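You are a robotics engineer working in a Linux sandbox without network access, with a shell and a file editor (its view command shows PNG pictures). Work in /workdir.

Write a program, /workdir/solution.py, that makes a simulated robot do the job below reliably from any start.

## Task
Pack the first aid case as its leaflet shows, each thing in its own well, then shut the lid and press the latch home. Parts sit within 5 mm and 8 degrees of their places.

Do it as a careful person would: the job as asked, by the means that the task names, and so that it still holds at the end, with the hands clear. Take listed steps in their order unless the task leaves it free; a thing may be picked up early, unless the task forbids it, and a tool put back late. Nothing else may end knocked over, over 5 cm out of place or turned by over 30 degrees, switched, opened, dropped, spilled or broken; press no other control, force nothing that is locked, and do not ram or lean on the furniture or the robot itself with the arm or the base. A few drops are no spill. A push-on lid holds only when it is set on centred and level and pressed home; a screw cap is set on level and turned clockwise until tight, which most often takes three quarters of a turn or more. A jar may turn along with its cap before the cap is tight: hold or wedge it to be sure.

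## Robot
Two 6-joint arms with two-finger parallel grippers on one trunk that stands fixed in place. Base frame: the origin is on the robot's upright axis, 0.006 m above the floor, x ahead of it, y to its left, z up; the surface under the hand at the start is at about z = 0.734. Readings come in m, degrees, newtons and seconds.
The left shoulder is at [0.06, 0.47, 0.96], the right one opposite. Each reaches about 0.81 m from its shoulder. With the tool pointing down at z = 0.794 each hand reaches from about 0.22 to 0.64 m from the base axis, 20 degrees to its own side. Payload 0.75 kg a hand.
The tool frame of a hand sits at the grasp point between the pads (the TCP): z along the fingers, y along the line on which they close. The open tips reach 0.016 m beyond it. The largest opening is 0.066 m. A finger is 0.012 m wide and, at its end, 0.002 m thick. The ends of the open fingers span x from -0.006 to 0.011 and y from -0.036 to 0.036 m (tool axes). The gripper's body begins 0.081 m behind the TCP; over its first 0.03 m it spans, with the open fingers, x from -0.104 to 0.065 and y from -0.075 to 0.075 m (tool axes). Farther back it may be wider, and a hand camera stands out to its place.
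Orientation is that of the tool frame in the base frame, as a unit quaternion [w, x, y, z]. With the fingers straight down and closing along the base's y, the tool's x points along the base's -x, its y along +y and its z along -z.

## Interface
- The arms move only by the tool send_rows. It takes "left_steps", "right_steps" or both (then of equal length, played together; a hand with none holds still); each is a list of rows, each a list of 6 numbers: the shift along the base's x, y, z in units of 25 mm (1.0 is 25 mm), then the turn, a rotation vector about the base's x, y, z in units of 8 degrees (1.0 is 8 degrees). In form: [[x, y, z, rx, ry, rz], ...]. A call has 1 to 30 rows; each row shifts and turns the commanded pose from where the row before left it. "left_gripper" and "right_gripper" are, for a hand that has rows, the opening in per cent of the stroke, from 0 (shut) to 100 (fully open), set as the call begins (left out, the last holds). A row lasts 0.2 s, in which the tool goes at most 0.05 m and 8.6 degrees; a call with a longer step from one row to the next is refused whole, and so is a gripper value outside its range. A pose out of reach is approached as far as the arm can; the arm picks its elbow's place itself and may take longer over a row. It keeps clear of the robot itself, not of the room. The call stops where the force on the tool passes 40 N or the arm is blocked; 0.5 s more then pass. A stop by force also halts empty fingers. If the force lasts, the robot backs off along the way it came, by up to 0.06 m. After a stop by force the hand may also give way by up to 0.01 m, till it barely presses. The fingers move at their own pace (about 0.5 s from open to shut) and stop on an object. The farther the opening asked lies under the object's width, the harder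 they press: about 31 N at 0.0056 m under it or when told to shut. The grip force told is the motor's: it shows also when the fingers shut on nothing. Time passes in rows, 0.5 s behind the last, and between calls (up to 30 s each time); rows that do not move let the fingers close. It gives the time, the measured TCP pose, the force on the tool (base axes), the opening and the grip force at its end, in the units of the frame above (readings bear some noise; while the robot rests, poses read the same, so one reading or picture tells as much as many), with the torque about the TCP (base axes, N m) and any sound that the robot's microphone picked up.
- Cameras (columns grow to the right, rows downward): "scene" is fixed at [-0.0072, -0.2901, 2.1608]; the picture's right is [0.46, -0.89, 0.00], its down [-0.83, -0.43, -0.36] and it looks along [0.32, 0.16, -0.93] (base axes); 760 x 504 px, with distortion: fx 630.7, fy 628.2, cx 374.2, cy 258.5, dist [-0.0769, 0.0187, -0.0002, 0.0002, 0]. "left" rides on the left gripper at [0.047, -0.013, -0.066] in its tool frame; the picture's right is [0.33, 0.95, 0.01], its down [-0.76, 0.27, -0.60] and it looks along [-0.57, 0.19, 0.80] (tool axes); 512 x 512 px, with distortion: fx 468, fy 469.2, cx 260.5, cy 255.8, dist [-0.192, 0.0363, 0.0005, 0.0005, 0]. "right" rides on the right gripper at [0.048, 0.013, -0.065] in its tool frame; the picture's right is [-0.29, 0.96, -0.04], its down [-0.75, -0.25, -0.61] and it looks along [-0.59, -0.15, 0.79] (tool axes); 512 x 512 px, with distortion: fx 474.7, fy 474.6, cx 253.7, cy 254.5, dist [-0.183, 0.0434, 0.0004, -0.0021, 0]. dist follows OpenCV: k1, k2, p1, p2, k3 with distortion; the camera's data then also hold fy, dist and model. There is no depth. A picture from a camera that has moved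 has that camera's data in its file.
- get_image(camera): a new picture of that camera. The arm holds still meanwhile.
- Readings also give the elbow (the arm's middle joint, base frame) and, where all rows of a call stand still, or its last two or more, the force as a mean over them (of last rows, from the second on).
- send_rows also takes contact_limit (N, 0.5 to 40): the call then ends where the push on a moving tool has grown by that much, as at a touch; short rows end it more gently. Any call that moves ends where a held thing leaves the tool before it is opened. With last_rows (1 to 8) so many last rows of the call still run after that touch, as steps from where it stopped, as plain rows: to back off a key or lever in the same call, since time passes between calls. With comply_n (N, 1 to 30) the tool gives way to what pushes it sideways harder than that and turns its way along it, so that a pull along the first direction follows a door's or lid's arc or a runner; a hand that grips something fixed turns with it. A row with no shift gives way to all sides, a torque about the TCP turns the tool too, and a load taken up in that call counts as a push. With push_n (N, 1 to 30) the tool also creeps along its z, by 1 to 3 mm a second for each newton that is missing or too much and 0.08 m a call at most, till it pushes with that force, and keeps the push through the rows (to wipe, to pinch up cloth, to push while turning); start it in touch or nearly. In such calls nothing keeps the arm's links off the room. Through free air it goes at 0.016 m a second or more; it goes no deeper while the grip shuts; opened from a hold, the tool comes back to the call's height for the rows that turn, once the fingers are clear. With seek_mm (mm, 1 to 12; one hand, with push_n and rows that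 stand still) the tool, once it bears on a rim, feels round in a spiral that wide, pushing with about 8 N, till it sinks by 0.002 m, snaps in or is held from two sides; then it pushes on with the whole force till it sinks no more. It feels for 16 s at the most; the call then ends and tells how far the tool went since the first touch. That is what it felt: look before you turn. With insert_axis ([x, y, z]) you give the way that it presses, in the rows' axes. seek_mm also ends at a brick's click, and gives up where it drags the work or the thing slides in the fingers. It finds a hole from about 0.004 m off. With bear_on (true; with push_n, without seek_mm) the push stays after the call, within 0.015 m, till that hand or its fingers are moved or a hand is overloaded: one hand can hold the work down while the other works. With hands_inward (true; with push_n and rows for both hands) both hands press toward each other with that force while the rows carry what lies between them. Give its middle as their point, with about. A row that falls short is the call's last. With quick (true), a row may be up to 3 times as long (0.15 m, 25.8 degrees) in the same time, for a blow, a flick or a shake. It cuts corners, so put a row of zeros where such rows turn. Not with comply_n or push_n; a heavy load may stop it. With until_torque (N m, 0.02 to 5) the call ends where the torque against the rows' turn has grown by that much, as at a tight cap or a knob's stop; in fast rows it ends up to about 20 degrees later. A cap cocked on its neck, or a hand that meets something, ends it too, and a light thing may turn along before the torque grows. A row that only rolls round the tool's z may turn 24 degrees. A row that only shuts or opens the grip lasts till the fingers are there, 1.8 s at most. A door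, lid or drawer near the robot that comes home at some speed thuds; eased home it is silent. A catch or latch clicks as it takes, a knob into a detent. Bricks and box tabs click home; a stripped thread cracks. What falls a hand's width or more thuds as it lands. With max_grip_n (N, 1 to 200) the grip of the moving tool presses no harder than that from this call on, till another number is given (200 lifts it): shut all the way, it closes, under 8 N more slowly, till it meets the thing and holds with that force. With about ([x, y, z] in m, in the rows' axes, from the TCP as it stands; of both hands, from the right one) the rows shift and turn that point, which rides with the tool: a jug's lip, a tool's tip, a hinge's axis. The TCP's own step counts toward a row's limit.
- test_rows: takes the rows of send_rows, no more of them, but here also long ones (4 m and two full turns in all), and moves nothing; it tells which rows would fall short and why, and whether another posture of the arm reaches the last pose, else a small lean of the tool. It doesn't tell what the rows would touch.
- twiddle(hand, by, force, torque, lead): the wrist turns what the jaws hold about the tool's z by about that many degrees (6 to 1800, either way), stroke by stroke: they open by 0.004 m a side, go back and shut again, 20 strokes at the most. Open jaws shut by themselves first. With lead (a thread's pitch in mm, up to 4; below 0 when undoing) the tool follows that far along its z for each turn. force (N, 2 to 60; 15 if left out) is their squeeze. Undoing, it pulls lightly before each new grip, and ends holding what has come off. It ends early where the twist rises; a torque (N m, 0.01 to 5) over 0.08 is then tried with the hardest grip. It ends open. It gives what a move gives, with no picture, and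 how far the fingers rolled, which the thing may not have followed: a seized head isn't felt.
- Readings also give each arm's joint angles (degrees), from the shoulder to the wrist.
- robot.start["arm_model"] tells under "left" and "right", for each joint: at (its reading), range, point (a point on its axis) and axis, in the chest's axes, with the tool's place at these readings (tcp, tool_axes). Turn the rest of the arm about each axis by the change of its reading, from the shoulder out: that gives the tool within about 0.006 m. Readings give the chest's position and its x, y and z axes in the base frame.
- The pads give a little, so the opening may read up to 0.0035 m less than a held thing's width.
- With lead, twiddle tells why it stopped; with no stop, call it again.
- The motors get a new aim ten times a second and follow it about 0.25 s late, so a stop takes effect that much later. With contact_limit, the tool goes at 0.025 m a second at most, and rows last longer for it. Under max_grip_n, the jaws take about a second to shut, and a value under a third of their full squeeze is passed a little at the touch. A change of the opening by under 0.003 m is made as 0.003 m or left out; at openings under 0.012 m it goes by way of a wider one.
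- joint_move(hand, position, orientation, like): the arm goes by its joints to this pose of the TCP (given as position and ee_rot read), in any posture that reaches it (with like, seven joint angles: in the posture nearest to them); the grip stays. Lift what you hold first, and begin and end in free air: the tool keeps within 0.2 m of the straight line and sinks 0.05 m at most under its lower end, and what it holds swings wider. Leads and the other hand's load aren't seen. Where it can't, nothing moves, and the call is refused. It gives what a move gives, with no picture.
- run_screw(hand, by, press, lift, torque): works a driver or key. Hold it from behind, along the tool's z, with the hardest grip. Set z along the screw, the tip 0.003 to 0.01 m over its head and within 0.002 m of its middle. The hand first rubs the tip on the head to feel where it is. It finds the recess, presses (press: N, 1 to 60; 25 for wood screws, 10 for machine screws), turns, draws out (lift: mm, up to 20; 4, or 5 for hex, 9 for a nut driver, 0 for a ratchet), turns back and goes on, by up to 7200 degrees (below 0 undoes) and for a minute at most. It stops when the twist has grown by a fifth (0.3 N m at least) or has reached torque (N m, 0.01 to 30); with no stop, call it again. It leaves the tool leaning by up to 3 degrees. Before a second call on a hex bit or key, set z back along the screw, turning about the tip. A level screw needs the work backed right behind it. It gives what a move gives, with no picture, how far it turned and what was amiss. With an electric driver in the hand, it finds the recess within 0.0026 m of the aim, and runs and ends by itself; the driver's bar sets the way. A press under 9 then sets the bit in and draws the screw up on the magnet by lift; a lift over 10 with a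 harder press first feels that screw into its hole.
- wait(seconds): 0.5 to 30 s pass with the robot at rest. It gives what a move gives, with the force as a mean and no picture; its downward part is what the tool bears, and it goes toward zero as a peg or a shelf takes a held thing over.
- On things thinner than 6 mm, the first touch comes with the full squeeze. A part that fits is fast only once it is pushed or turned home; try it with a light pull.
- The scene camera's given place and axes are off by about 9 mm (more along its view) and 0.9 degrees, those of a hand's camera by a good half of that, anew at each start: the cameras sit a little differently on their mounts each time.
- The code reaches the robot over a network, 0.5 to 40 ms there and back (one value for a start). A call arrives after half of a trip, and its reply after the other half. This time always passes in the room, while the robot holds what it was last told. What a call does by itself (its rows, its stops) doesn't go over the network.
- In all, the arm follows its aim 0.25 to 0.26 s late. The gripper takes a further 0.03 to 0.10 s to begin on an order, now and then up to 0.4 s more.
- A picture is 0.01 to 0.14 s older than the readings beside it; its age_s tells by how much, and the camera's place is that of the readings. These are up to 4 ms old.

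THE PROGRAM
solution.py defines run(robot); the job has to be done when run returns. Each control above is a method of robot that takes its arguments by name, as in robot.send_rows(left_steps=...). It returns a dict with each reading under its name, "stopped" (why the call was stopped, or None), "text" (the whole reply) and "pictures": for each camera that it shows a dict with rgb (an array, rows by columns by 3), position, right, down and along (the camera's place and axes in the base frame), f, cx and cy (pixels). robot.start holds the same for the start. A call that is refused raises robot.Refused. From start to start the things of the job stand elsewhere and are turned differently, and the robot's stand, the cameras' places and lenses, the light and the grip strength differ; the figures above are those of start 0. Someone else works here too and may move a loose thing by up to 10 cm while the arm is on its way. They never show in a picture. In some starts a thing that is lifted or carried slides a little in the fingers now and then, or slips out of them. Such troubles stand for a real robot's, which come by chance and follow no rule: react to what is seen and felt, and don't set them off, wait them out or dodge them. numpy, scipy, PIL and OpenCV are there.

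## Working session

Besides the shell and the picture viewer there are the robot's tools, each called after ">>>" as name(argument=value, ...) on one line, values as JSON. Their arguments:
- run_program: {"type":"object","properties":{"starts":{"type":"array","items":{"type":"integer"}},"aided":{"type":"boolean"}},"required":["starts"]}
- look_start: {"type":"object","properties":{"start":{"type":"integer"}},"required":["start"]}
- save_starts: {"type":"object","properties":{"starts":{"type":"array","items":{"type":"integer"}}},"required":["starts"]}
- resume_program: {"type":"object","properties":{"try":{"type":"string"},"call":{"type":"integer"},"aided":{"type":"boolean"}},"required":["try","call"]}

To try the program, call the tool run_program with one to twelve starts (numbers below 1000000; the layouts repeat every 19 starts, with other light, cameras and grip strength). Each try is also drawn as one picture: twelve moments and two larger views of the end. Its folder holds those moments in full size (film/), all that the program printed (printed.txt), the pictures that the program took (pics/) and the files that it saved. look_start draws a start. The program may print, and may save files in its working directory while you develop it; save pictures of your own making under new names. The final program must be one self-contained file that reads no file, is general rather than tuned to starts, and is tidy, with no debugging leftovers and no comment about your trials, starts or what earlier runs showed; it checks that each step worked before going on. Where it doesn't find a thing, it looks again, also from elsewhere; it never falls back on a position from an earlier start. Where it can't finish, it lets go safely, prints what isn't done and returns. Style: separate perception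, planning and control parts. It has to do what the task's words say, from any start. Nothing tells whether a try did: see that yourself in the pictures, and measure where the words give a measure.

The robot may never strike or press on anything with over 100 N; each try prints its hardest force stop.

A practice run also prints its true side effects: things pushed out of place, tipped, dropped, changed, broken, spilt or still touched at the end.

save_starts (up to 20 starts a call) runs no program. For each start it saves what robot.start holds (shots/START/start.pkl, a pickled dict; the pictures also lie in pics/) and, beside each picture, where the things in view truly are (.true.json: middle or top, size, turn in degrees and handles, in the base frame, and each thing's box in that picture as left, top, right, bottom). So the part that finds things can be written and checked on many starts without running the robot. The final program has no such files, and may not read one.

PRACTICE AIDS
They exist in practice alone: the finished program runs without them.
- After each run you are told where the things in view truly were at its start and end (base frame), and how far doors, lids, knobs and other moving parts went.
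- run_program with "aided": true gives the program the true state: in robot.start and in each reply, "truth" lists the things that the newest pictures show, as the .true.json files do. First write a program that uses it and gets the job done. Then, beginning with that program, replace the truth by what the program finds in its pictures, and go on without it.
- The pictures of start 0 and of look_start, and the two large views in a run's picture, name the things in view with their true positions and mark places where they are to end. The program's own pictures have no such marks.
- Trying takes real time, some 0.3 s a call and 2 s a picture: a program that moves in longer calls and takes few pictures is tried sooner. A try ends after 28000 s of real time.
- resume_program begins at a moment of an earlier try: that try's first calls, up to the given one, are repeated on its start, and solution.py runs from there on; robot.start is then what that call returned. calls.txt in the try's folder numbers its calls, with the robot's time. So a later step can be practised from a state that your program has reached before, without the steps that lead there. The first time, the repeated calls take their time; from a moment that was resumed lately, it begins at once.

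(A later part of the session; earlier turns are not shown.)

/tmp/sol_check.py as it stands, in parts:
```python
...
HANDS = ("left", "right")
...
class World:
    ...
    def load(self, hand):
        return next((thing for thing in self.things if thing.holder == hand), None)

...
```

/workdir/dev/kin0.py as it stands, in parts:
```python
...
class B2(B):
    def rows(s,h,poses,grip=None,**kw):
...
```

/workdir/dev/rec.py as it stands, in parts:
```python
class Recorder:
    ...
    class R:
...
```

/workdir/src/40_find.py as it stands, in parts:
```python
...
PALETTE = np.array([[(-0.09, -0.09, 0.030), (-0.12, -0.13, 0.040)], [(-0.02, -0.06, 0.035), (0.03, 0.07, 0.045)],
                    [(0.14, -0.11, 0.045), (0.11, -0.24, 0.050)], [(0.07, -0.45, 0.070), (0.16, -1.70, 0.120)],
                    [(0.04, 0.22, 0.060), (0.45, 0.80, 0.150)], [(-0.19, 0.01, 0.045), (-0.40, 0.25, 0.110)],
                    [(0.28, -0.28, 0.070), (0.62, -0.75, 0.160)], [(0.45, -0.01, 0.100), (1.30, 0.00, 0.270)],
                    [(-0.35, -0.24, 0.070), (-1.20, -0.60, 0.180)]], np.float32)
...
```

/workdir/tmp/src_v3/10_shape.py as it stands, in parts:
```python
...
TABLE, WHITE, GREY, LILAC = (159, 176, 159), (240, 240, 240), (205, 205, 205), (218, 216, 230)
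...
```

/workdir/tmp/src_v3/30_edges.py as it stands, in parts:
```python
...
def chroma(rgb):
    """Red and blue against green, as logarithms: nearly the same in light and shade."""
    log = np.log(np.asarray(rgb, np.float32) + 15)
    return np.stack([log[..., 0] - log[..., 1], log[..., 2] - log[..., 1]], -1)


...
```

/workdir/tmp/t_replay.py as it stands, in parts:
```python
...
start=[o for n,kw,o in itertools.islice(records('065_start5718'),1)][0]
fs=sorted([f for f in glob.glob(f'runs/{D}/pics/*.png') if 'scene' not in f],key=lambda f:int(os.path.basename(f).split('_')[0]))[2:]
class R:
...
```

View /workdir/tmp/show.png

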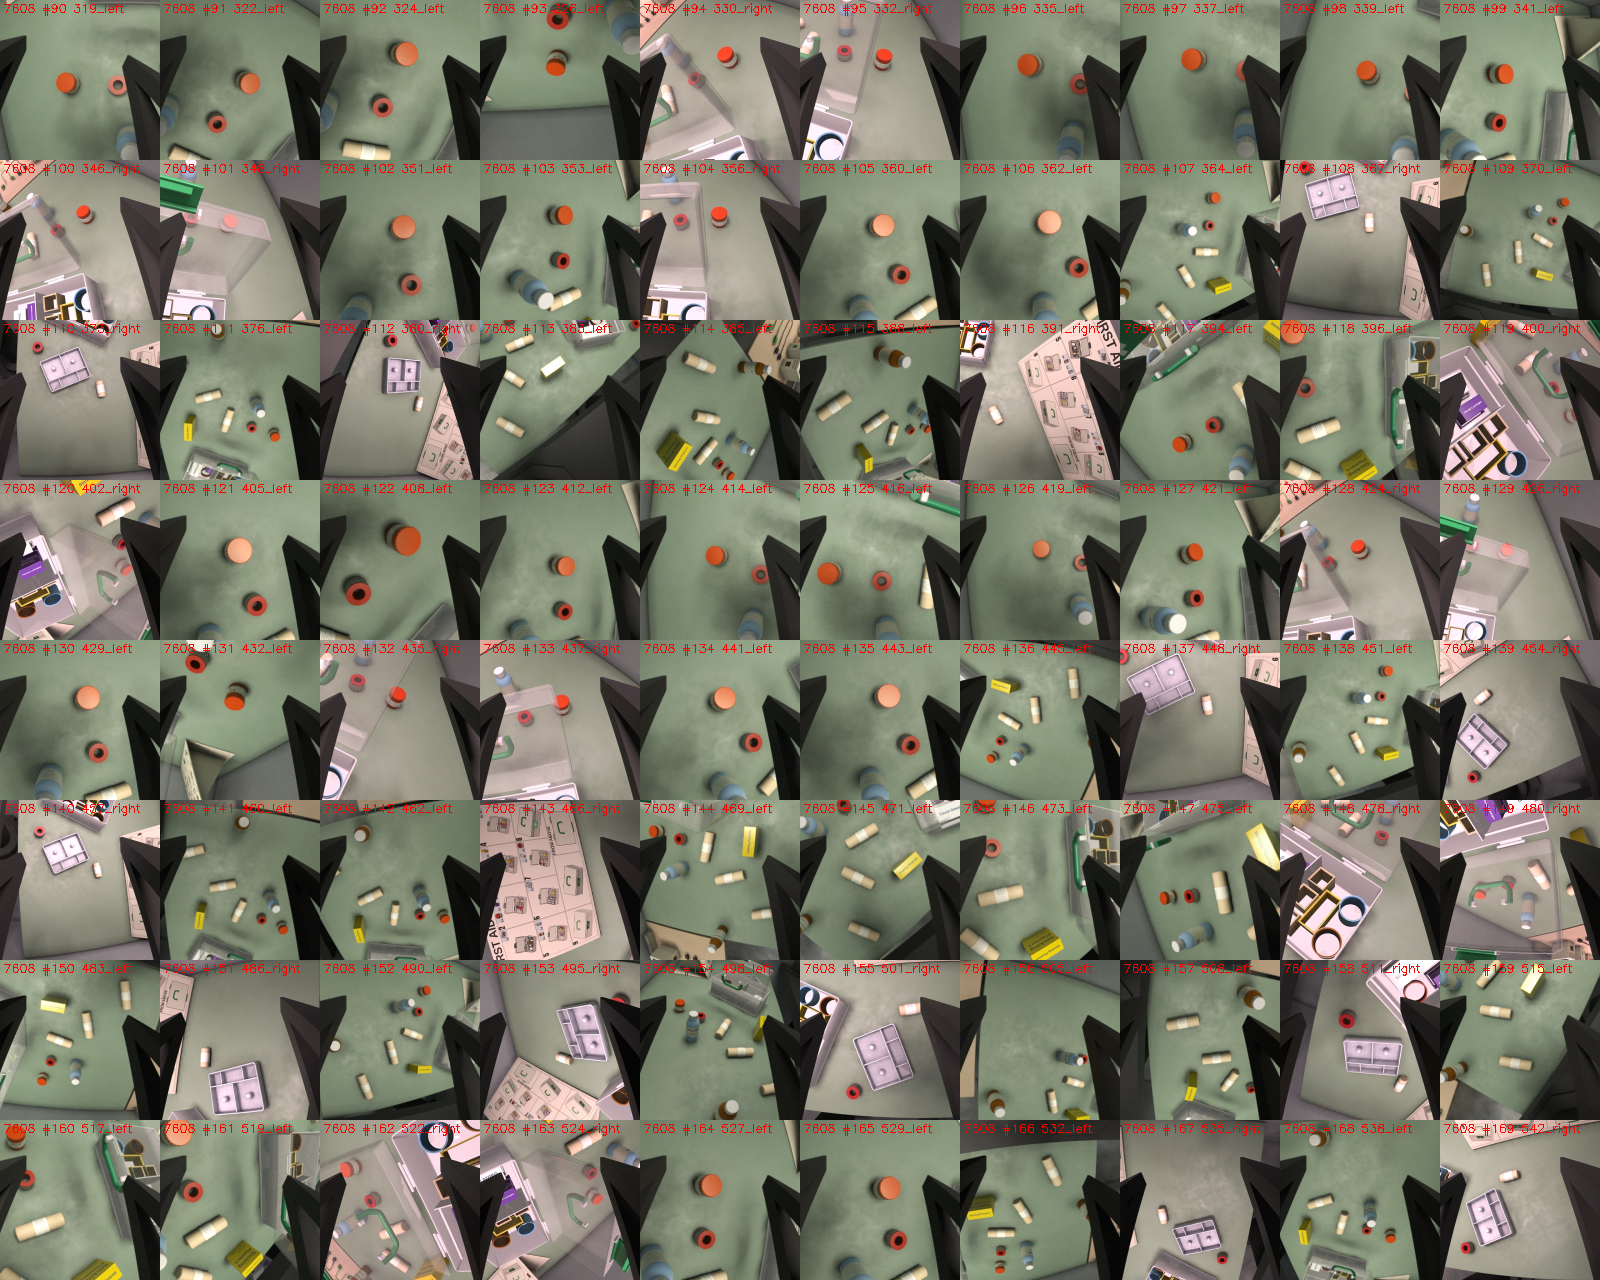

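```bash
cd /workdir; grep -n "def chroma" -A6 src/*.py; grep -n "RED\b\|^TABLE\|TABLE," src/20_things.py | head; grep -n "POT" src/*.py; grep -n "class Picture" -A32 src/30_edges.py; cat dev/lib.py; cat dev/harness.py | head -120
```

```text
src/30_edges.py:6:def chroma(rgb):
src/30_edges.py-7-    """Red and blue against green, as logarithms: nearly the same in light and shade."""
src/30_edges.py-8-    log = np.log(np.asarray(rgb, np.float32) + 15)
src/30_edges.py-9-    return np.stack([log[..., 0] - log[..., 1], log[..., 2] - log[..., 1]], -1)
src/30_edges.py-10-
src/30_edges.py-11-
src/30_edges.py-12-def tint_distance(seen, wanted):
130:    profile = [(0, -22.2, RED, 0), (20.5, -22.2, RED, 1), (20.5, -11.1, RED, 0), (21, -11.1, GREY, 1),
131:               (21, 8, GREY, 1), (21.1, 20.6, RED, 0), (19.9, 22.1, RED, 1), (0, 22.1, RED, 0)]
136:    profile = [(9.3, -12.3, RED, 0), (10.0, -13.3, RED, 1), (19.2, -13.3, RED, 1), (19.2, -11.7, RED, 0), (19.2, 11.7, GREY, 0),
137:               (19.2, 13.3, RED, 1), (10.0, 13.3, RED, 1), (9.3, 12.3, RED, 0), (9.3, -12.3, GREY, 0)]
169:    rings = [(103.75, 39.5, 26.3, 42.7, BLUE), (103.75, -39.5, 26.3, 42.7, BROWN), (-36.6, -34.6, 25, 18.7, RED)]
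src/20_things.py:201:CASE, LATCH, TRAY, POT, REEL = case(), latch(), tray(), pot(), reel()
src/20_things.py:255:     Seat(POT, CASE, (-36.6, -34.6, FLOOR), 14.7, (4, 8), (0, 8, 17, 26))],
20:class Picture:
21-    """A camera picture freed of its distortion."""
22-
23-    def __init__(self, data):
24-        height, width = data["rgb"].shape[:2]
25-        margin = 24
26-        self.size = np.array([width, height]) + 2 * margin
27-        self.focal = float(data["f"])
28-        self.centre = np.array([data["cx"], data["cy"]]) + margin
29-        lens = np.array([[data["f"], 0, data["cx"]], [0, data.get("fy", data["f"]), data["cy"]], [0, 0, 1]])
30-        ideal = np.array([[self.focal, 0, self.centre[0]], [0, self.focal, self.centre[1]], [0, 0, 1]])
31-        u, v = cv2.initUndistortRectifyMap(lens, np.array(data.get("dist", np.zeros(5)), float), None,
32-                                           ideal, tuple(self.size), cv2.CV_32FC1)
33-        self.raw = cv2.remap(np.ascontiguousarray(data["rgb"]), u, v, cv2.INTER_CUBIC,
34-                             borderMode=cv2.BORDER_REPLICATE)
35-        self.valid = (u > 1) & (u < width - 2) & (v > 1) & (v < height - 2)
36-        self.gain = np.ones(3, np.float32)
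37-        self._smooth = None
38-
39-    @property
40-    def rgb(self):
41-        if self._smooth is None:
42-            self._smooth = cv2.GaussianBlur(self.raw.astype(np.float32), (0, 0), 0.6)
43-        return self._smooth
44-
45-    def project(self, points):
46-        return points[..., :2] / np.maximum(points[..., 2:], 1e-4) * self.focal + self.centre
47-
48-    def rays(self, pixels):
49-        flat = (pixels - self.centre) / self.focal
50-        return np.concatenate([flat, np.ones_like(flat[..., :1])], -1)
51-
52-    def shows(self, pixels):
import sys,os,pickle,time,json,glob,functools
os.environ['OMP_NUM_THREADS']=os.environ['OPENBLAS_NUM_THREADS']='1'
for _f in sorted(glob.glob('/workdir/src/*.py')): exec(compile(open(_f).read(),_f,'exec'))
np.set_printoptions(suppress=True,linewidth=200,precision=3)
SC=[1.0339,1.0125,0.9924,0.969,0.973,0.9887,0.9441,0.9869,0.939,0.9576,1.0191,0.9761,0.9829,0.9842,0.9451,0.9663,0.9483,0.971,0.9623]
exec(open('/workdir/dev/data.py').read())
exec(open('/workdir/dev/rec.py').read())
exec(compile(open('/workdir/dev/harness.py').read(),'harness','exec'))
import io,traceback
from collections import Counter
class Pk(pickle.Pickler):
    def persistent_id(s,o):
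        if isinstance(o,Kind): return ('k',o.name)
        if isinstance(o,Seat): return ('s',SEATS.index(o))
        if isinstance(o,type) and globals().get(o.__name__) is o: return ('c',o.__name__)
        if isinstance(o,Recorder): return ('r',0)
        if isinstance(o,type) and o.__name__=='Refused': return ('c','Setback')
class Up(pickle.Unpickler):
    def persistent_load(s,p): return {'k':{**KINDS,'latch':LATCH},'s':SEATS,'c':globals(),'r':[getattr(s,'robot',None)]}[p[0]][p[1]]
def dumps(o): f=io.BytesIO(); Pk(f).dump(o); return f.getvalue()
def loads(b,robot=None): u=Up(io.BytesIO(b)); u.robot=robot; return u.load()
def snap(w):
    L=w.lenses; w.lenses=None; b=dumps(w); w.lenses=L; return b
class G: flags=[]; moves=999; log=None; r=None; job=None; pic=0
def log(*a):
    if G.log: print(f'[{G.r.n}]',*a,file=G.log,flush=True)
def mm(v): return ' '.join(f'{x*1e3:.1f}' for x in v)
def dg(v): return ' '.join(f'{x/DEG:.1f}' for x in v)
def st6(T): s=to_step(T); return f'({mm(s[:3])} | {dg(s[3:])})'
def short(k): return {'small':k.name[6:10],'first':'case','lift ':'tray','plast':'reel','red b':'pot'}.get(k.name[:5],k.name[:5].strip())
def hook(cls,name):
    def deco(f):
        old=getattr(cls,name); setattr(cls,name,lambda s,*a,**k:f(old,s,*a,**k))
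    return deco
def install():
    @hook(Eyes,'take')
    def _(old,s,hand):
        v=old(s,hand); G.r.note('view',dict(n=G.r.n,world=snap(s.world),gain=v.picture.gain.copy(),tag=sys._getframe(2).f_code.co_name)); log('PIC',hand[0],*[f.name for f in traceback.extract_stack()[:-2] if ('70_' in f.filename or '80_' in f.filename) and f.name!='look_at'][-2:]); return v
    @hook(Eyes,'examine')
    def _(old,s,v,t,*a):
        m=old(s,v,t,*a)
        if m and sys._getframe(2).f_code.co_name not in('_try','suppose','mark') and sys._getframe(3).f_code.co_name!='suppose' and (t.holder or t.kind is CASE or m.score<.3 or m.surprise>4 or t is getattr(G,'thing',0)): log(f'   {short(t.kind)} sc {m.score:.2f} col {m.colour:.2f} sh {m.share:.2f} n {m.count} sur {m.surprise:.1f}')
        return m
    @hook(Eyes,'suppose')
    def _(old,s,V,t,p,sp):
        r=old(s,V,t,p,sp); sys._getframe(2).f_code.co_name=='best_fit' or log(f'   suppose {len(V)} {r[0]:.2f}',mm((r[1]-p)[:3,3]),dg([twist(t.kind,r[1],p)])); return r
    @hook(Eyes,'best_fit')
    def _(old,s,V,t,p,sp):
        r=old(s,V,t,p,sp); log(f'   best_fit {len(V)} {r[0]:.2f}',mm((r[1]-p)[:3,3]),dg([twist(t.kind,r[1],p)])); return r
    @hook(Arm,'follow')
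    def _(old,s,legs,*a,**k):
        q0=s.world.stances[s.hand].q; T0=s.world.tool(s.hand)
        try: old(s,legs,*a,**k)
        finally:
            T=tool_pose(s.hand,legs[-1][-1]); W=s.world.tool(s.hand); who=sys._getframe(3).f_code.co_name
            if sys._getframe(2).f_code.co_name=='bear': who='bear'+'CLICK'*('click' in s.reply['text'])
            if who not in('look_at','park'): log(' move',s.hand[0],who,'by',mm(T[:3,3]-T0[:3,3]),'miss',mm(W[:3,3]-T[:3,3]),'|',dg(to_step(W@inverse(T))[3:]),'F',np.round(s.reply[s.hand+'_force']),'w',s.reply[s.hand+'_width'],s.reply['stopped'] or '',s.reply.get('sound') or '')
            G.r.note('follow',dict(h=s.hand,who=who,q0=q0,goal=legs[-1][-1],got=s.world.joints(s.hand),lead=s.lead))
    @hook(Arm,'grip')
    def _(old,s,o,*a,**k):
        r=old(s,o,*a,**k); log(f' grip {s.hand[0]} {o*1e3:.1f} -> {r*1e3:.1f}',s.reply[s.hand+'_gripper_force'],s.reply.get('sound') or ''); return r
    @hook(Packer,'inspect_load')
    def _(old,s,h,*a):
        t=s.world.load(h); b=s.world.in_hand(t); r=old(s,h,*a); log(' load shift',st6(shift(*-PAD)@s.world.in_hand(t)@inverse(b)@shift(*PAD))); return r
    @hook(Packer,'witness')
    def _(old,s,h,seat,*a):
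        w=s.world; t=w.load(h); f=lambda:inverse(w.holder_pose(seat))@w.pose(t); b=f(); r=old(s,h,seat,*a); log(' witness shift',mm(f()[:3,3]-b[:3,3]),'|',dg(to_step(f()@inverse(b))[3:])); return r
    @hook(Packer,'let_go')
    def _(old,s,m,seat):
        w=s.world
        if seat: H=inverse(w.holder_pose(seat)); log(' release at',mm((H@w.pose(m.thing)-H@w.seat_pose(seat))[:3,3]),dg([twist(m.thing.kind,w.pose(m.thing),w.seat_pose(seat))]),'tilt',dg([np.arccos(-w.tool(m.hand)[2,2])]))
        return old(s,m,seat)
    def carry(old,s,m0,*a):
        import copy; m=copy.copy(m0); m.thing=a[0] if a else m.thing
        G.moves-=1
        if G.moves<0: raise StopIteration
        w=s.world; checkpoint(); G.thing=m.thing; txt=f'{short(m.thing.kind)} {m.hand[0]} {"seat" if isinstance(m.goal,Seat) else "spot"} c{m.cost:.0f}'; log('MOVE',txt,'grip',st6(m.grip),'cpu',round(time.process_time())); n=G.r.n
        try: old(s,m0,*a)
        finally:
            if isinstance(m.goal,Seat) and m.thing in w.things: H=inverse(w.holder_pose(m.goal)); txt+=' ['+mm((H@w.pose(m.thing)-H@w.seat_pose(m.goal))[:3,3])+' / '+dg([twist(m.thing.kind,w.pose(m.thing),w.seat_pose(m.goal))])+']'
            if isinstance(m.goal,Seat) and G.r.truth: t=true_offsets(G.r.truth,[m.goal],start_no())[0]; txt+=' TRUE '+t; G.flags+=[t]*('!' in t)
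            log('DONE',txt,repr(sys.exc_info()[1] or ''))
    hook(Packer,'carry_out')(carry); hook(Packer,'centre')(carry)
def checkpoint():
    os.makedirs('ck',exist_ok=True); import zlib; open(f'ck/{G.r.n}.pkl','wb').write(zlib.compress(dumps(G.job),1))
def load_job(d,n,robot=None):
    import zlib; return loads(zlib.decompress(open(f'/workdir/runs/{d}/ck/{n}.pkl','rb').read()),robot)
def begin(robot,resume=None):
    G.r=Recorder(robot); G.log=open('log.txt','w'); install()
    if resume: G.job=load_job(*resume,G.r); G.r.n=resume[1]; refresh(G.job)
    else: G.job=Job(G.r)
    return G.job
Eyes.random=np.random.default_rng(0); World.ghosts=[]; World.squeezed=set()
def views_of(d,want=None):
    """(call number, world before the view was used, view, reply)"""
    for n,kw,o in records(d):
        if n=='get_image': last=o; h=kw['camera']
        elif n=='note' and kw=='view' and (want is None or o['n'] in want):
            w=loads(o['world']); p=Picture(last['pictures'][h]); p.hide_fingers(w.mount(h),w.stances[h].opening); p.gain=o['gain']; v=View(h,p,w.stances,classify(p)); v.tag=o['tag']; yield o['n'],w,v,last
            if want is not None and o['n']>=max(want): return
def survey_report(w,s):
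    """errors of found things against the truth, after removing the best rigid plane motion"""
    T=[(KINDS[t['name']],item_pose(t,s)) for t in truths(s) if t['name'] in KINDS]; P=[]
    for t in w.things:
        c=[p for k,p in T if k is t.kind]
        if c: P.append((t,w.pose(t),min(c,key=lambda p:np.linalg.norm((p-w.pose(t))[:2,3]))))
    if not P: return 'nothing'
    d=np.array([(a-b)[:3,3] for t,a,b in P]); m=np.median(d,0)
    out=f'n {len(w.things)} scale {w.scale-SC[s%19]:+.3f} med {mm(m)} '
    for (t,a,b),e in zip(P,d-m):
        if np.linalg.norm(e)>.005 or twist(t.kind,a,b)>3*DEG: out+=f'{short(t.kind)} {np.linalg.norm(e)*1e3:.0f}/{twist(t.kind,a,b)/DEG:.0f} '
    return out+' missing '+','.join(short(k) for k in w.missing())
def start_no(): return int(os.getcwd().split('start')[-1])
def refresh(job):
    """give an old checkpoint the parts that the code has gained since"""
    w=job.world; w.ghosts=getattr(w,'ghosts',[])
    if not hasattr(job,'closer'):
        C=ClosingPlanner(w,job.hands.motion); job.survey.finder=Finder(w,job.survey.eyes); job.case_planner=CasePlanner(w,job.planner,C)
        job.closer=Closer(w,job.hands,job.survey.eyes,job.survey.finder,C); job.arranged=any(t.seat for t in w.things); job.closed=False
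    if not hasattr(job.packer,'widths'):
        job.packer.widths=dict.fromkeys(HANDS,.03)
        for h,a in job.hands.arms.items():
            q=job.world.stances[h].q; old=tool_pose(h,q-np.array([0,.18,.04,.6,.3,0])*DEG*weight_torques(h,q)+np.array([.16,1.08,.3,.14,.18,.17])*DEG*a.lead); new=a._command(q,a.lead); a.command=a.command@inverse(old)@new; a.learning=1.
    job.arrangements=getattr(job,'arrangements',2*(not getattr(job,'arranged',0)))
    for a in job.hands.arms.values(): a.gripped=getattr(a,'gripped',None); a.arms=job.hands.arms
    job.closer.pushers=getattr(job.closer,'pushers',[])
    for a in job.hands.arms.values(): a.clicks=getattr(a,'clicks',0)
    job.moves_made=getattr(job,'moves_made',0); job.centred=getattr(job,'centred',False)
```

```bash
cd /workdir; sed -n 1,19p src/30_edges.py; sed -n 75,210p src/30_edges.py; sed -n 1,12p src/20_things.py; grep -n "^RED\|^TABLE\|RED =\|RED," src/10_shape.py src/00_geometry.py; sed -n 128,140p src/20_things.py
cat > tmp/t3.py <<'E'
exec(open('/workdir/dev/lib.py').read())
for d in sorted(glob.glob('runs/077*')+glob.glob('runs/064*')+glob.glob('runs/053*')):
  for h in HANDS:
    fs=sorted(glob.glob(f'{d}/pics/*_{h}.png'),key=lambda f:int(os.path.basename(f).split('_')[0]))[1:120:2]
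    if not fs: continue
    C=[];R=[]
    for f in fs:
        im=cv2.blur(cv2.imread(f)[...,::-1],(3,3))[::4,::4].reshape(-1,3); im=im[im.max(1)>70]; C.append(chroma(im)); R.append(im)
    C=np.vstack(C);R=np.vstack(R)
    H=cv2.GaussianBlur(np.histogram2d(*C.T,100,[(-.6,.4)]*2)[0],(0,0),2.5); t=np.array(np.unravel_index(H.argmax(),H.shape))/100-.595
    g=np.ones(3); g[[0,2]]=np.exp(1.1*(chroma(TABLE)-t)); C=chroma(R*g)
    out=[]
    for lo,hi in((.3,.5),(.5,.7),(.7,.9),(.9,1.1),(1.1,1.6)):
        k=(C[:,0]>lo)&(C[:,0]<hi)&(C[:,1]>-.75*C[:,0])&(C[:,1]<.3)
        out.append(np.round(np.percentile(C[k,1],[15,50,85]),2) if k.sum()>20 else None)
    print(d[-4:],h[0],t.round(2),*out)
E
python3 tmp/t3.py
```

```text
# ==================================================================================================
# Perception
# ==================================================================================================


def chroma(rgb):
    """Red and blue against green, as logarithms: nearly the same in light and shade."""
    log = np.log(np.asarray(rgb, np.float32) + 15)
    return np.stack([log[..., 0] - log[..., 1], log[..., 2] - log[..., 1]], -1)


def tint_distance(seen, wanted):
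    """How far a chroma lies from the wanted one, which may be paled by shade or glare and a little off in hue."""
    across, size = wanted[..., ::-1] * np.float32([-1, 1]), (wanted ** 2).sum(-1, keepdims=True) + 1e-6
    part = np.clip((seen * wanted).sum(-1, keepdims=True) / size, 0.5, 1.25)
    hue = np.clip((seen * across).sum(-1, keepdims=True) / size, -0.2 * part, 0.2 * part)
    return np.linalg.norm(seen - part * wanted - hue * across, axis=-1)




def trace(solids, rays, up):
    """Depth, shaded colour and owner of what each ray meets among (shape, pose in the camera)."""
    depth, owner = np.full(len(rays), np.inf), np.full(len(rays), -1)
    colour = np.tile(np.array(TABLE, float), (len(rays), 1))
    directions = unit(rays)
    for number, (shape, pose) in enumerate(solids):
        middle = pose[:3, :3] @ shape.middle + pose[:3, 3]
        near = np.flatnonzero(middle @ middle - (directions @ middle) ** 2 < shape.reach ** 2)
        t, normal, paint = shape.cast(inverse(pose)[:3, 3], rays[near] @ pose[:3, :3])
        first = t < depth[near]
        light = 0.45 + 0.55 * np.clip(normal[first] @ (up @ pose[:3, :3]), 0, 1)
        depth[near[first]], owner[near[first]] = t[first], number
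        colour[near[first]] = paint[first] * light[:, None]
    return depth, colour, owner


class EdgeMatch:
    """The visible edges of one shape, each with the picture's edges that it might belong to.

    A step is a small motion of the shape in its own frame; `spread` is a square root of the
    covariance that is believed for it.
    """

    CANDIDATES = 8

    def __init__(self, picture, shape, pose, others, up, spread, most):
        edges = shape.edges_from(inverse(pose)[:3, 3])
        points = carry(pose, edges[:, :3])
        keep = np.flatnonzero((points[:, 2] > 0.015) & picture.shows(picture.project(points)))
        keep = thin_out(keep, 3 * most)
        solids = [(shape, pose)] + others
        depth = trace(solids, points[keep] / points[keep, 2:], up)[0]
        keep = thin_out(keep[depth > points[keep, 2] - 1.5 * MM], most)
        self.count = len(keep)
        if self.count < 8:
            return
        local, points, tangent = edges[keep, :3], points[keep], edges[keep, 3:] @ pose[:3, :3].T
        self.index, self.pixels = keep, picture.project(points)
        along = unit(picture.project(points + 1e-4 * tangent) - self.pixels)
        self.normals = np.c_[-along[:, 1], along[:, 0]]
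        self.zoom = picture.focal / points[:, 2]
        slope = np.c_[self.normals, -(self.normals * points[:, :2]).sum(1) / points[:, 2]]
        slope = self.zoom[:, None] * slope @ pose[:3, :3]
        self.jacobian = np.c_[slope, np.cross(local, slope)]
        self.doubt = np.sqrt(np.mean(np.sum((self.jacobian @ spread) ** 2, 1)))
        self.range = int(np.clip(3.5 * self.doubt + 5, 7, 110))
        sides = [trace(solids, picture.rays(self.pixels + k * 1.2 * self.normals), up) for k in (-1, 1)]
        self._search(picture, along, sides)

    def _search(self, picture, along, sides):
        offsets = np.arange(-self.range - 2, self.range + 3)
        track = self.pixels[:, None] + offsets[:, None] * self.normals[:, None]
        strips = [picture.colours(track + k * 2.0 * along[:, None]) for k in (-1, 0, 1)]
        strip = sum(strips) / 3
        across = np.linalg.norm(strip[:, 2:] - strip[:, :-2], axis=-1)
        lengthwise = np.linalg.norm(strips[2] - strips[0], axis=-1)[:, 2:-2] / 2
        before, peak, after = across[:, :-2], across[:, 1:-1], across[:, 2:]
        seen = strip[:, :-4], strip[:, 4:]
        contrast = peak / (3 + 0.02 * (seen[0] + seen[1]).mean(-1))
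        quality = (peak > before) * (peak >= after) * picture.shows(track[:, 2:-2])
        quality = quality * contrast ** 2 / (contrast ** 2 + 1) * peak ** 2 / (peak ** 2 + 6 * lengthwise ** 2 + 1)
        for colour, (_, wanted, owner) in zip(seen, sides):
            tint = chroma(wanted)[:, None]
            miss = tint_distance(chroma(colour), tint) / (0.14 + 0.2 * np.linalg.norm(tint, axis=-1))
            floor = np.where(owner == 0, 0.15, 0.6)[:, None]
            quality = quality * (floor + (1 - floor) * np.exp(-0.5 * miss ** 2))
        step = np.log((sides[1][1] + 15) / (sides[0][1] + 15))
        agreement = (unit(np.log((seen[1] + 15) / (seen[0] + 15))) * unit(step)[:, None]).sum(-1)
        trust = np.clip(np.linalg.norm(step, axis=-1), 0, np.where((sides[0][2] == 0) & (sides[1][2] == 0), 0.9, 0.6))
        quality = quality * (1 - trust[:, None] * np.clip(0.8 - agreement, 0, 1))
        place = offsets[2:-2] + np.clip(0.5 * (after - before) / (2 * peak - before - after + 1e-6), -0.5, 0.5)
        best = np.argsort(-quality, 1)[:, :self.CANDIDATES]
        self.place, self.quality = np.take_along_axis(place, best, 1), np.take_along_axis(quality, best, 1)

    def _support(self, moved, width):
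        return self.quality * np.exp(-0.5 * ((self.place - moved[..., None]) / width) ** 2)

    def explore(self, mean, spread, random):
        """The step that fits best, by a random search that narrows down from the belief."""
        effect, start = self.jacobian @ spread, self.jacobian @ mean
        grid = np.arange(-self.range - 3, self.range + 3.01, 0.5)
        rows = np.arange(self.count) * len(grid)
        guesses = random.normal(size=(2500 if self.doubt > 6 else 600, 6)) * 1.2
        width, jitter = max(1.2, 0.22 * self.doubt), 0.35
        inner = np.linalg.cholesky(np.linalg.inv(effect.T @ effect / self.count / max(self.doubt / 2, 1) ** 2 + np.eye(6)))
        for _ in range(7):
            table = self._support(np.tile(grid[:, None], self.count), width).max(-1).T
            table[:, [0, -1]] = 0
            cell = np.clip(np.round((guesses @ effect.T + start - grid[0]) * 2), 0, len(grid) - 1)
            score = table.ravel()[cell.astype(int) + rows].mean(1) - 0.002 * (guesses ** 2).sum(1)
            elite = guesses[np.argsort(-score)[:25]]
            guesses = np.vstack([elite, np.repeat(elite, 16, 0) + jitter * random.normal(size=(400, 6)) @ inner.T])
            width, jitter = max(1.2, 0.68 * width), 0.72 * jitter
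        return mean + spread @ elite[0]

    def refine(self, step, mean, spread):
        """Least squares from `step` on; leaves the measurement in `normal`, `pull` and `score`."""
        noise = np.hypot(0.6, 0.2 * MM * self.zoom)
        for widen in (3.0, 3.0, 2.2, 2.2, 1.6, 1.6, 1.6):
            support = self._support(self.jacobian @ step, widen * noise[:, None])
            self.target = self.place[np.arange(self.count), support.argmax(1)]
            self.weight = support.max(1)
            weighted = self.jacobian.T * self.weight / noise ** 2 * min(1.0, 70 / self.count)
            self.normal, self.pull = weighted @ self.jacobian, weighted @ self.target
            step = mean + spread @ np.linalg.solve(spread.T @ self.normal @ spread + np.eye(6),
                                                   spread.T @ (self.pull - self.normal @ mean))
        self.score = self.weight.mean()
        return step


def thin_out(items, most):
    return items[np.linspace(0, len(items) - 1, most).astype(int)] if len(items) > most else items


def fit_pose(picture, shape, believed, spread, others, up):
    """Fits a shape to a picture; gives None where too little of it is in view."""
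    random, pose = np.random.default_rng(0), believed
    for stage in range(4):
        mean = to_step(inverse(pose) @ believed)
        narrow = (1.0, 0.25, 0.0, 0.0)[stage]
        match = EdgeMatch(picture, shape, pose, others, up, spread * narrow, 250 if narrow else 600)
        if match.count < 8:
            return None
        step = np.zeros(6)
        if match.doubt > 1.0:
            step = match.explore(mean * (stage == 0), spread * narrow, random)
        step = match.refine(step, mean, spread)
        if stage < 3:
            pose = pose @ to_pose(step)
    match.about, match.pose = pose, pose @ to_pose(step)
    match.surprise = np.linalg.norm(np.linalg.solve(spread, step - mean))
    return match


@dataclass
class Grasps:
    """Tool poses in a thing's frame, with the width gripped and how poor a hold each gives."""
    poses: np.ndarray
    widths: np.ndarray
    costs: np.ndarray

    @classmethod
    def around(cls, shape, contacts, tilts, backs=(0,)):
        """From contacts (frame with y across the jaws, width, cost), tilted about that y.

        With `backs` the contact comes that much nearer to the fingertips than the pads' middle.
src/10_shape.py:6:TABLE, WHITE, GREY, LILAC = (159, 176, 159), (240, 240, 240), (205, 205, 205), (218, 216, 230)
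src/10_shape.py:8:BROWN, RED, GREEN, PAPER = (165, 95, 48), (215, 70, 70), (45, 150, 85), (232, 226, 212)

def pot():
    profile = [(0, -22.2, RED, 0), (20.5, -22.2, RED, 1), (20.5, -11.1, RED, 0), (21, -11.1, GREY, 1),
               (21, 8, GREY, 1), (21.1, 20.6, RED, 0), (19.9, 22.1, RED, 1), (0, 22.1, RED, 0)]
    return cylinder("red balm pot", profile, [(20.7, (-22.2, 22.2))], [(20, 41.4, 0.8), (15, 41.4, 0.0), (5, 41.4, 0.2)])


def reel():
    profile = [(9.3, -12.3, RED, 0), (10.0, -13.3, RED, 1), (19.2, -13.3, RED, 1), (19.2, -11.7, RED, 0), (19.2, 11.7, GREY, 0),
               (19.2, 13.3, RED, 1), (10.0, 13.3, RED, 1), (9.3, 12.3, RED, 0), (9.3, -12.3, GREY, 0)]
    return cylinder("plaster tape reel", profile, [(19.2, (-13.3, 13.3))],
                    [(9, 38.4, 0.3), (4, 38.4, 0.0)], (0, 5), either_end=True)

3800 l [-0.18 -0.05] [-0.26 -0.17 -0.01] [-0.27 -0.22  0.02] [-0.41 -0.23  0.05] [-0.61 -0.49  0.07] [-0.75 -0.69 -0.56]
3800 r [-0.18 -0.12] [-0.2  -0.16 -0.14] [-0.29 -0.25 -0.21] [-0.42 -0.36 -0.31] [-0.61 -0.52 -0.46] [-0.73 -0.66 -0.57]
3801 l [-0.08 -0.07] [-0.13 -0.07 -0.05] [-0.16 -0.08 -0.07] [-0.11 -0.09 -0.07] [-0.3  -0.13 -0.11] [-0.36 -0.17 -0.16]
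3801 r [ 0.01 -0.03] [-0.23 -0.2  -0.13] [-0.28 -0.24 -0.14] [-0.32 -0.18 -0.14] [-0.38 -0.23 -0.19] None
3802 l [-0.05 -0.18] [-0.17 -0.11 -0.02] [-0.24 -0.19 -0.04] [-0.32 -0.27 -0.06] [-0.08 -0.06 -0.04] [-0.12 -0.08 -0.05]
3802 r [-0.09 -0.12] [-0.24 -0.05 -0.02] [-0.28 -0.08 -0.05] [-0.4  -0.12 -0.09] [-0.19 -0.16 -0.13] [-0.24 -0.2  -0.17]
3803 l [-0.03 -0.08] [-0.13 -0.03 -0.02] [-0.06 -0.04 -0.02] [-0.07 -0.06 -0.04] [-0.1  -0.08 -0.06] [-0.13 -0.11 -0.11]
3803 r [-0.08 -0.03] [-0.17 -0.14 -0.12] [-0.25 -0.22 -0.19] [-0.37 -0.32 -0.21] [-0.45 -0.39 -0.3 ] None
3806 l [-0.18 -0.18] [0.   0.07 0.09] [-0.29  0.07  0.08] [-0.02  0.08  0.16] [0.03 0.12 0.22] [0.05 0.08 0.11]
3806 r [-0.08 -0.12] [-0.22  0.06  0.11] [0.06 0.13 0.16] [0.09 0.18 0.2 ] [0.19 0.22 0.24] [0.1  0.12 0.15]
3807 l [-0.18 -0.08] [-0.1  -0.01  0.  ] [-0.05 -0.03 -0.02] [-0.08 -0.05 -0.04] [-0.1  -0.08 -0.06] None
3807 r [-0.18 -0.18] [-0.04 -0.02 -0.01] [-0.08 -0.06 -0.04] [-0.15 -0.11 -0.08] [-0.2  -0.15 -0.  ] [-0.27 -0.21 -0.01]
3810 l [-0.16 -0.03] [-0.1   0.08  0.1 ] [0.11 0.13 0.15] [0.17 0.19 0.21] [0.22 0.23 0.25] [0.08 0.1  0.13]
3810 r [-0.16  0.02] [-0.02  0.01  0.02] [-0.01  0.01  0.02] [-0.01 -0.    0.01] [-0.02 -0.01  0.18] [-0.03 -0.02  0.01]
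3817 l [-0.14 -0.18] [-0.16  0.01  0.13] [0.04 0.06 0.24] [0.04 0.26 0.29] [0.01 0.03 0.04] [0.01 0.02 0.03]
3817 r [-0.02 -0.03] [-0.17 -0.15 -0.  ] [-0.22 -0.19  0.04] [-0.29 -0.25 -0.22] [-0.33 -0.31 -0.3 ] None
5705 l [-0.12 -0.18] [-0.25 -0.11  0.  ] [-0.15 -0.09  0.01] [-0.14 -0.1  -0.07] [-0.1  -0.07 -0.05] None
5705 r [0.02 0.01] [-0.23 -0.21 -0.19] [-0.29 -0.26 -0.23] [-0.36 -0.31 -0.27] [-0.52 -0.44 -0.35] [-0.45 -0.41 -0.39]
5711 l [-0.24 -0.09] [-0.24  0.04  0.06] [0.02 0.08 0.1 ] [0.09 0.12 0.13] [0.13 0.14 0.16] [0.17 0.18 0.19]
5711 r [0.06 0.07] [-0.07 -0.05 -0.04] [-0.04 -0.02  0.  ] [-0.    0.02  0.04] [0.04 0.06 0.08] [0.09 0.11 0.13]
5713 l [ 0.01 -0.15] [-0.    0.04  0.06] [0.06 0.08 0.09] [0.01 0.1  0.12] [0.12 0.15 0.18] [0.17 0.2  0.22]
5713 r [-0.08 -0.12] [-0.03 -0.02 -0.01] [-0.04 -0.03 -0.02] [-0.06 -0.04  0.  ] [-0.09 -0.07  0.13] None
5714 l [-0.07 -0.03] [0.03 0.05 0.06] [0.05 0.07 0.08] [-0.1   0.08  0.12] [0.07 0.1  0.16] [0.08 0.18 0.25]
5714 r [-0.1 -0.1] [0.01 0.07 0.08] [0.08 0.1  0.12] [0.12 0.14 0.16] [0.15 0.16 0.2 ] [0.17 0.2  0.25]
5718 l [-0.04 -0.14] [-0.15 -0.07 -0.03] [-0.22 -0.08 -0.05] [-0.13 -0.11 -0.08] [-0.16 -0.15 -0.13] [-0.12 -0.11 -0.09]
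5718 r [ 0.01 -0.06] [-0.03 -0.01 -0.  ] [-0.08 -0.02 -0.  ] [-0.05 -0.04 -0.01] [-0.05 -0.04  0.02] [0.01 0.03 0.04]
7600 l [-0.13 -0.02] [-0.14 -0.06 -0.03] [-0.1  -0.07  0.07] [-0.13 -0.08  0.13] [0.16 0.18 0.19] [0.19 0.21 0.22]
7600 r [-0.14 -0.09] [-0.13  0.01  0.02] [-0.18 -0.14  0.05] [-0.25 -0.21  0.07] [-0.36 -0.3   0.09] [-0.47 -0.42 -0.38]
7601 l [-0.16 -0.18] [-0.05 -0.01  0.02] [-0.15 -0.09  0.01] [-0.25 -0.15 -0.09] [-0.3  -0.06 -0.01] [-0.03 -0.02 -0.  ]
7601 r [-0.12 -0.16] [-0.06  0.    0.01] [-0.17 -0.04 -0.02] [-0.35 -0.25 -0.06] [-0.43 -0.14 -0.1 ] [-0.18 -0.16 -0.14]
7604 l [-0.13 -0.08] [-0.11 -0.08 -0.06] [-0.19 -0.14 -0.01] [-0.25 -0.01  0.04] [0.02 0.05 0.07] [0.04 0.05 0.07]
7604 r [-0.07 -0.12] [-0.04  0.04  0.06] [-0.06  0.06  0.08] [-0.2   0.09  0.11] [-0.21  0.13  0.15] [0.15 0.18 0.2 ]
7608 l [-0.08 -0.18] [-0.25 -0.17 -0.08] [-0.38 -0.26 -0.1 ] [-0.55 -0.18 -0.14] [-0.27 -0.23 -0.19] [-0.31 -0.28 -0.25]
7608 r [ 0.03 -0.09] [-0.13 -0.04  0.01] [-0.23 -0.13  0.03] [-0.33 -0.18  0.05] [-0.45 -0.4   0.07] [0.07 0.09 0.12]
7609 l [-0.07 -0.18] [-0.07  0.04  0.06] [-0.1   0.09  0.11] [-0.16  0.14  0.16] [-0.26 -0.22  0.19] [0.23 0.26 0.28]
7609 r [-0.19 -0.09] [-0.07 -0.06  0.06] [-0.11 -0.08  0.1 ] [-0.16 -0.14  0.15] [-0.26 -0.18  0.22] [-0.32 -0.26  0.27]
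7612 l [-0.2  -0.22] [-0.05  0.    0.02] [-0.11 -0.05 -0.02] [-0.15 -0.09 -0.06] [-0.29 -0.17 -0.13] [-0.34 -0.25 -0.2 ]
7612 r [-0.2  -0.16] [-0.14 -0.1  -0.06] [-0.27 -0.19 -0.14] [-0.42 -0.34 -0.27] [-0.63 -0.51 -0.4 ] [-0.82 -0.76 -0.52]
7618 l [-0.04  0.06] [-0.15 -0.12 -0.09] [-0.17 -0.11 -0.09] [-0.17 -0.1  -0.08] [-0.22 -0.09 -0.06] [-0.09 -0.07 -0.05]
7618 r [0.07 0.03] [-0.12 -0.1  -0.09] [-0.13 -0.1  -0.08] [-0.13 -0.1  -0.06] [-0.16 -0.05 -0.03] [-0.03 -0.01  0.01]
```

```bash
cd /workdir; ls shots | tr '\n' ' '; sed -n 6,9p src/10_shape.py; ls shots/0 shots/0/pics; python3 -c "
import json;d=json.load(open('shots/0/pics/000_scene.true.json'));print(str(d)[:700])"; sed -n 95,128p src/20_things.py
```

```text
0 1 10 11 12 13 14 15 16 17 18 19 2 3 4 5 6 7 8 9 TABLE, WHITE, GREY, LILAC = (159, 176, 159), (240, 240, 240), (205, 205, 205), (218, 216, 230)
BEIGE, YELLOW, PURPLE, BLUE = (220, 194, 150), (222, 195, 50), (134, 91, 175), (112, 164, 205)
BROWN, RED, GREEN, PAPER = (165, 95, 48), (215, 70, 70), (45, 150, 85), (232, 226, 212)
BLACK = (40, 40, 40)
shots/0:
pics
start.pkl

shots/0/pics:
000_left.json
000_left.png
000_left.true.json
000_right.json
000_right.png
000_right.true.json
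000_scene.json
000_scene.png
000_scene.true.json
{'time_s': 0.0, 'things': [{'name': 'first aid case', 'centre': [0.419, -0.032, 0.784], 'size': [0.275, 0.182, 0.099], 'yaw': 177.0, 'tilt': 0, 'foot_top_z': [0.734, 0.833], 'box': [296, 197, 420, 339]}, {'name': 'white dressing carton', 'centre': [0.312, -0.163, 0.753], 'size': [0.047, 0.112, 0.037], 'yaw': 87.0, 'tilt': 0, 'foot_top_z': [0.734, 0.771], 'box': [369, 309, 411, 363]}, {'name': 'purple lozenge carton', 'centre': [0.368, 0.301, 0.76], 'size': [0.031, 0.053, 0.051], 'yaw': 135.0, 'tilt': 0, 'foot_top_z': [0.734, 0.785], 'box': [219, 216, 240, 246]}, {'name': 'yellow plaster carton', 'centre': [0.445, 0.336, 0.774], 'size': [0.031, 0.076, 0.079], 'yaw': 23.0, 'tilt': 0, 'foot_top
    shape = Shape(2.0).lathe(profile)
    for radius, heights in posts:
        shape.post(0, 0, radius, heights)
    shape.finish()
    rests = [shift(z=shape.half[2]), shift(z=(posts[0][0] - 1.2 * lies) * MM) @ turn(1, np.pi / 2)]
    symmetry = turn(2, np.arange(0, 360, facets) * DEG)
    if either_end:
        symmetry = np.concatenate([symmetry, DOWN @ symmetry])
    contacts = [(shift(z=height * MM) @ turn(2, roll * DEG), width, cost)
                for height, width, cost in holds for roll in range(0, facets, 10)]
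    return Kind(name, shape, rests[::-1] if lies else rests, symmetry,
                Grasps.around(shape, contacts, np.arange(-112.5, 113, 7.5), backs), round=True, **traits)


def bottle(name, colour):
    profile = [(0, -58.6, colour, 0), (21.9, -58.6, colour, 1), (22, -29.9, colour, 0), (22.5, -29.9, GREY, 1),
               (22.5, 16, GREY, 1), (22, 16, colour, 0), (22, 20, colour, 0), (18.9, 33, colour, 0),
               (12.2, 40.5, colour, 0), (12, 42, colour, 0), (14.2, 42, WHITE, 1), (14.2, 57, WHITE, 0),
               (13.1, 58.8, WHITE, 1), (0, 58.8, WHITE, 0)]
    return cylinder(name, profile, [(22.2, (-58.6, 30)), (14.2, (30, 58.6))], [(50, 28.4, 0.0), (5, 44.4, 1.0)])


def roll_profile(waist, radius, half):
    upper = [(waist + 0.8, 13.8, WHITE, 1), (waist, 13.8, BEIGE, 0), (radius, half - 2.1, BEIGE, 0),
             (radius - 2.1, half, BEIGE, 1), (0, half, BEIGE, 0)]
    return [(r, -z, BEIGE, sharp) for r, z, _, sharp in upper[::-1]] + upper


def bandage(name, radius, half, holds, backs, **traits):
    return cylinder(name, roll_profile(radius, radius, half), [(radius, (-half, half))],
                    [(height, 2 * radius, cost) for height, cost in holds],
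                    backs, lies=True, either_end=True, soft=True, squeeze=2.0, **traits)
```

```bash
cd /workdir; cat > tmp/t3.py <<'E'
exec(open('/workdir/dev/lib.py').read())
seen={};rows=[]
for d in sorted(glob.glob('runs/*start*')):
    s=d.split('start')[-1]; n=len(glob.glob(d+'/pics/*.png'))
    if n>25 and s not in seen: seen[s]=d
print(len(seen))
for s,d in seen.items():
  for h in HANDS:
    fs=sorted(glob.glob(f'{d}/pics/*_{h}.png'),key=lambda f:int(os.path.basename(f).split('_')[0]))[1:20]
    if len(fs)<5: continue
    R=np.vstack([cv2.blur(cv2.imread(f)[...,::-1],(3,3))[::3,::3].reshape(-1,3) for f in fs]); R=R[R.max(1)>70]; C=chroma(R)
    H=cv2.GaussianBlur(np.histogram2d(*C.T,100,[(-.6,.4)]*2)[0],(0,0),2.5); t=np.array(np.unravel_index(H.argmax(),H.shape))/100-.595
    g=np.ones(3); g[[0,2]]=np.exp(1.1*(chroma(TABLE)-t)); C=chroma(R*g); m=np.linalg.norm(C,axis=1); a=np.degrees(np.arctan2(C[:,1],C[:,0]))
    k=m>np.where(a>90,.33,.6)
    rows.append((s+h[0],np.histogram(a[k],360,(-180,180))[0]))
im=np.array([r for _,r in rows]); im=(np.clip(np.log10(im+1)/3.3,0,1)**2*255).astype(np.uint8); im=cv2.cvtColor(cv2.resize(im,None,fx=4,fy=6,interpolation=0),cv2.COLOR_GRAY2BGR)
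for p in PALETTE[3:,1]:
    a=np.degrees(np.arctan2(p[1],p[0])); w=np.degrees(p[2]/np.hypot(p[0],p[1]))
    for k,c in((0,(0,0,255)),(-2.65,(0,255,0)),(2.65,(255,128,0))): x=int((a+k*w+180)%360*4); im[::2,x]=c
for a in range(-180,180,30): cv2.putText(im,str(a),((a+180)*4,12),0,.4,(0,255,255))
for i,(s,_) in enumerate(rows[::2]): cv2.putText(im,s,(1085,i*12+10),0,.33,(0,255,255))
cv2.imwrite('tmp/show.png',im); print(im.shape)
E
python3 tmp/t3.py
```

```text
82
(984, 1440, 3)
```

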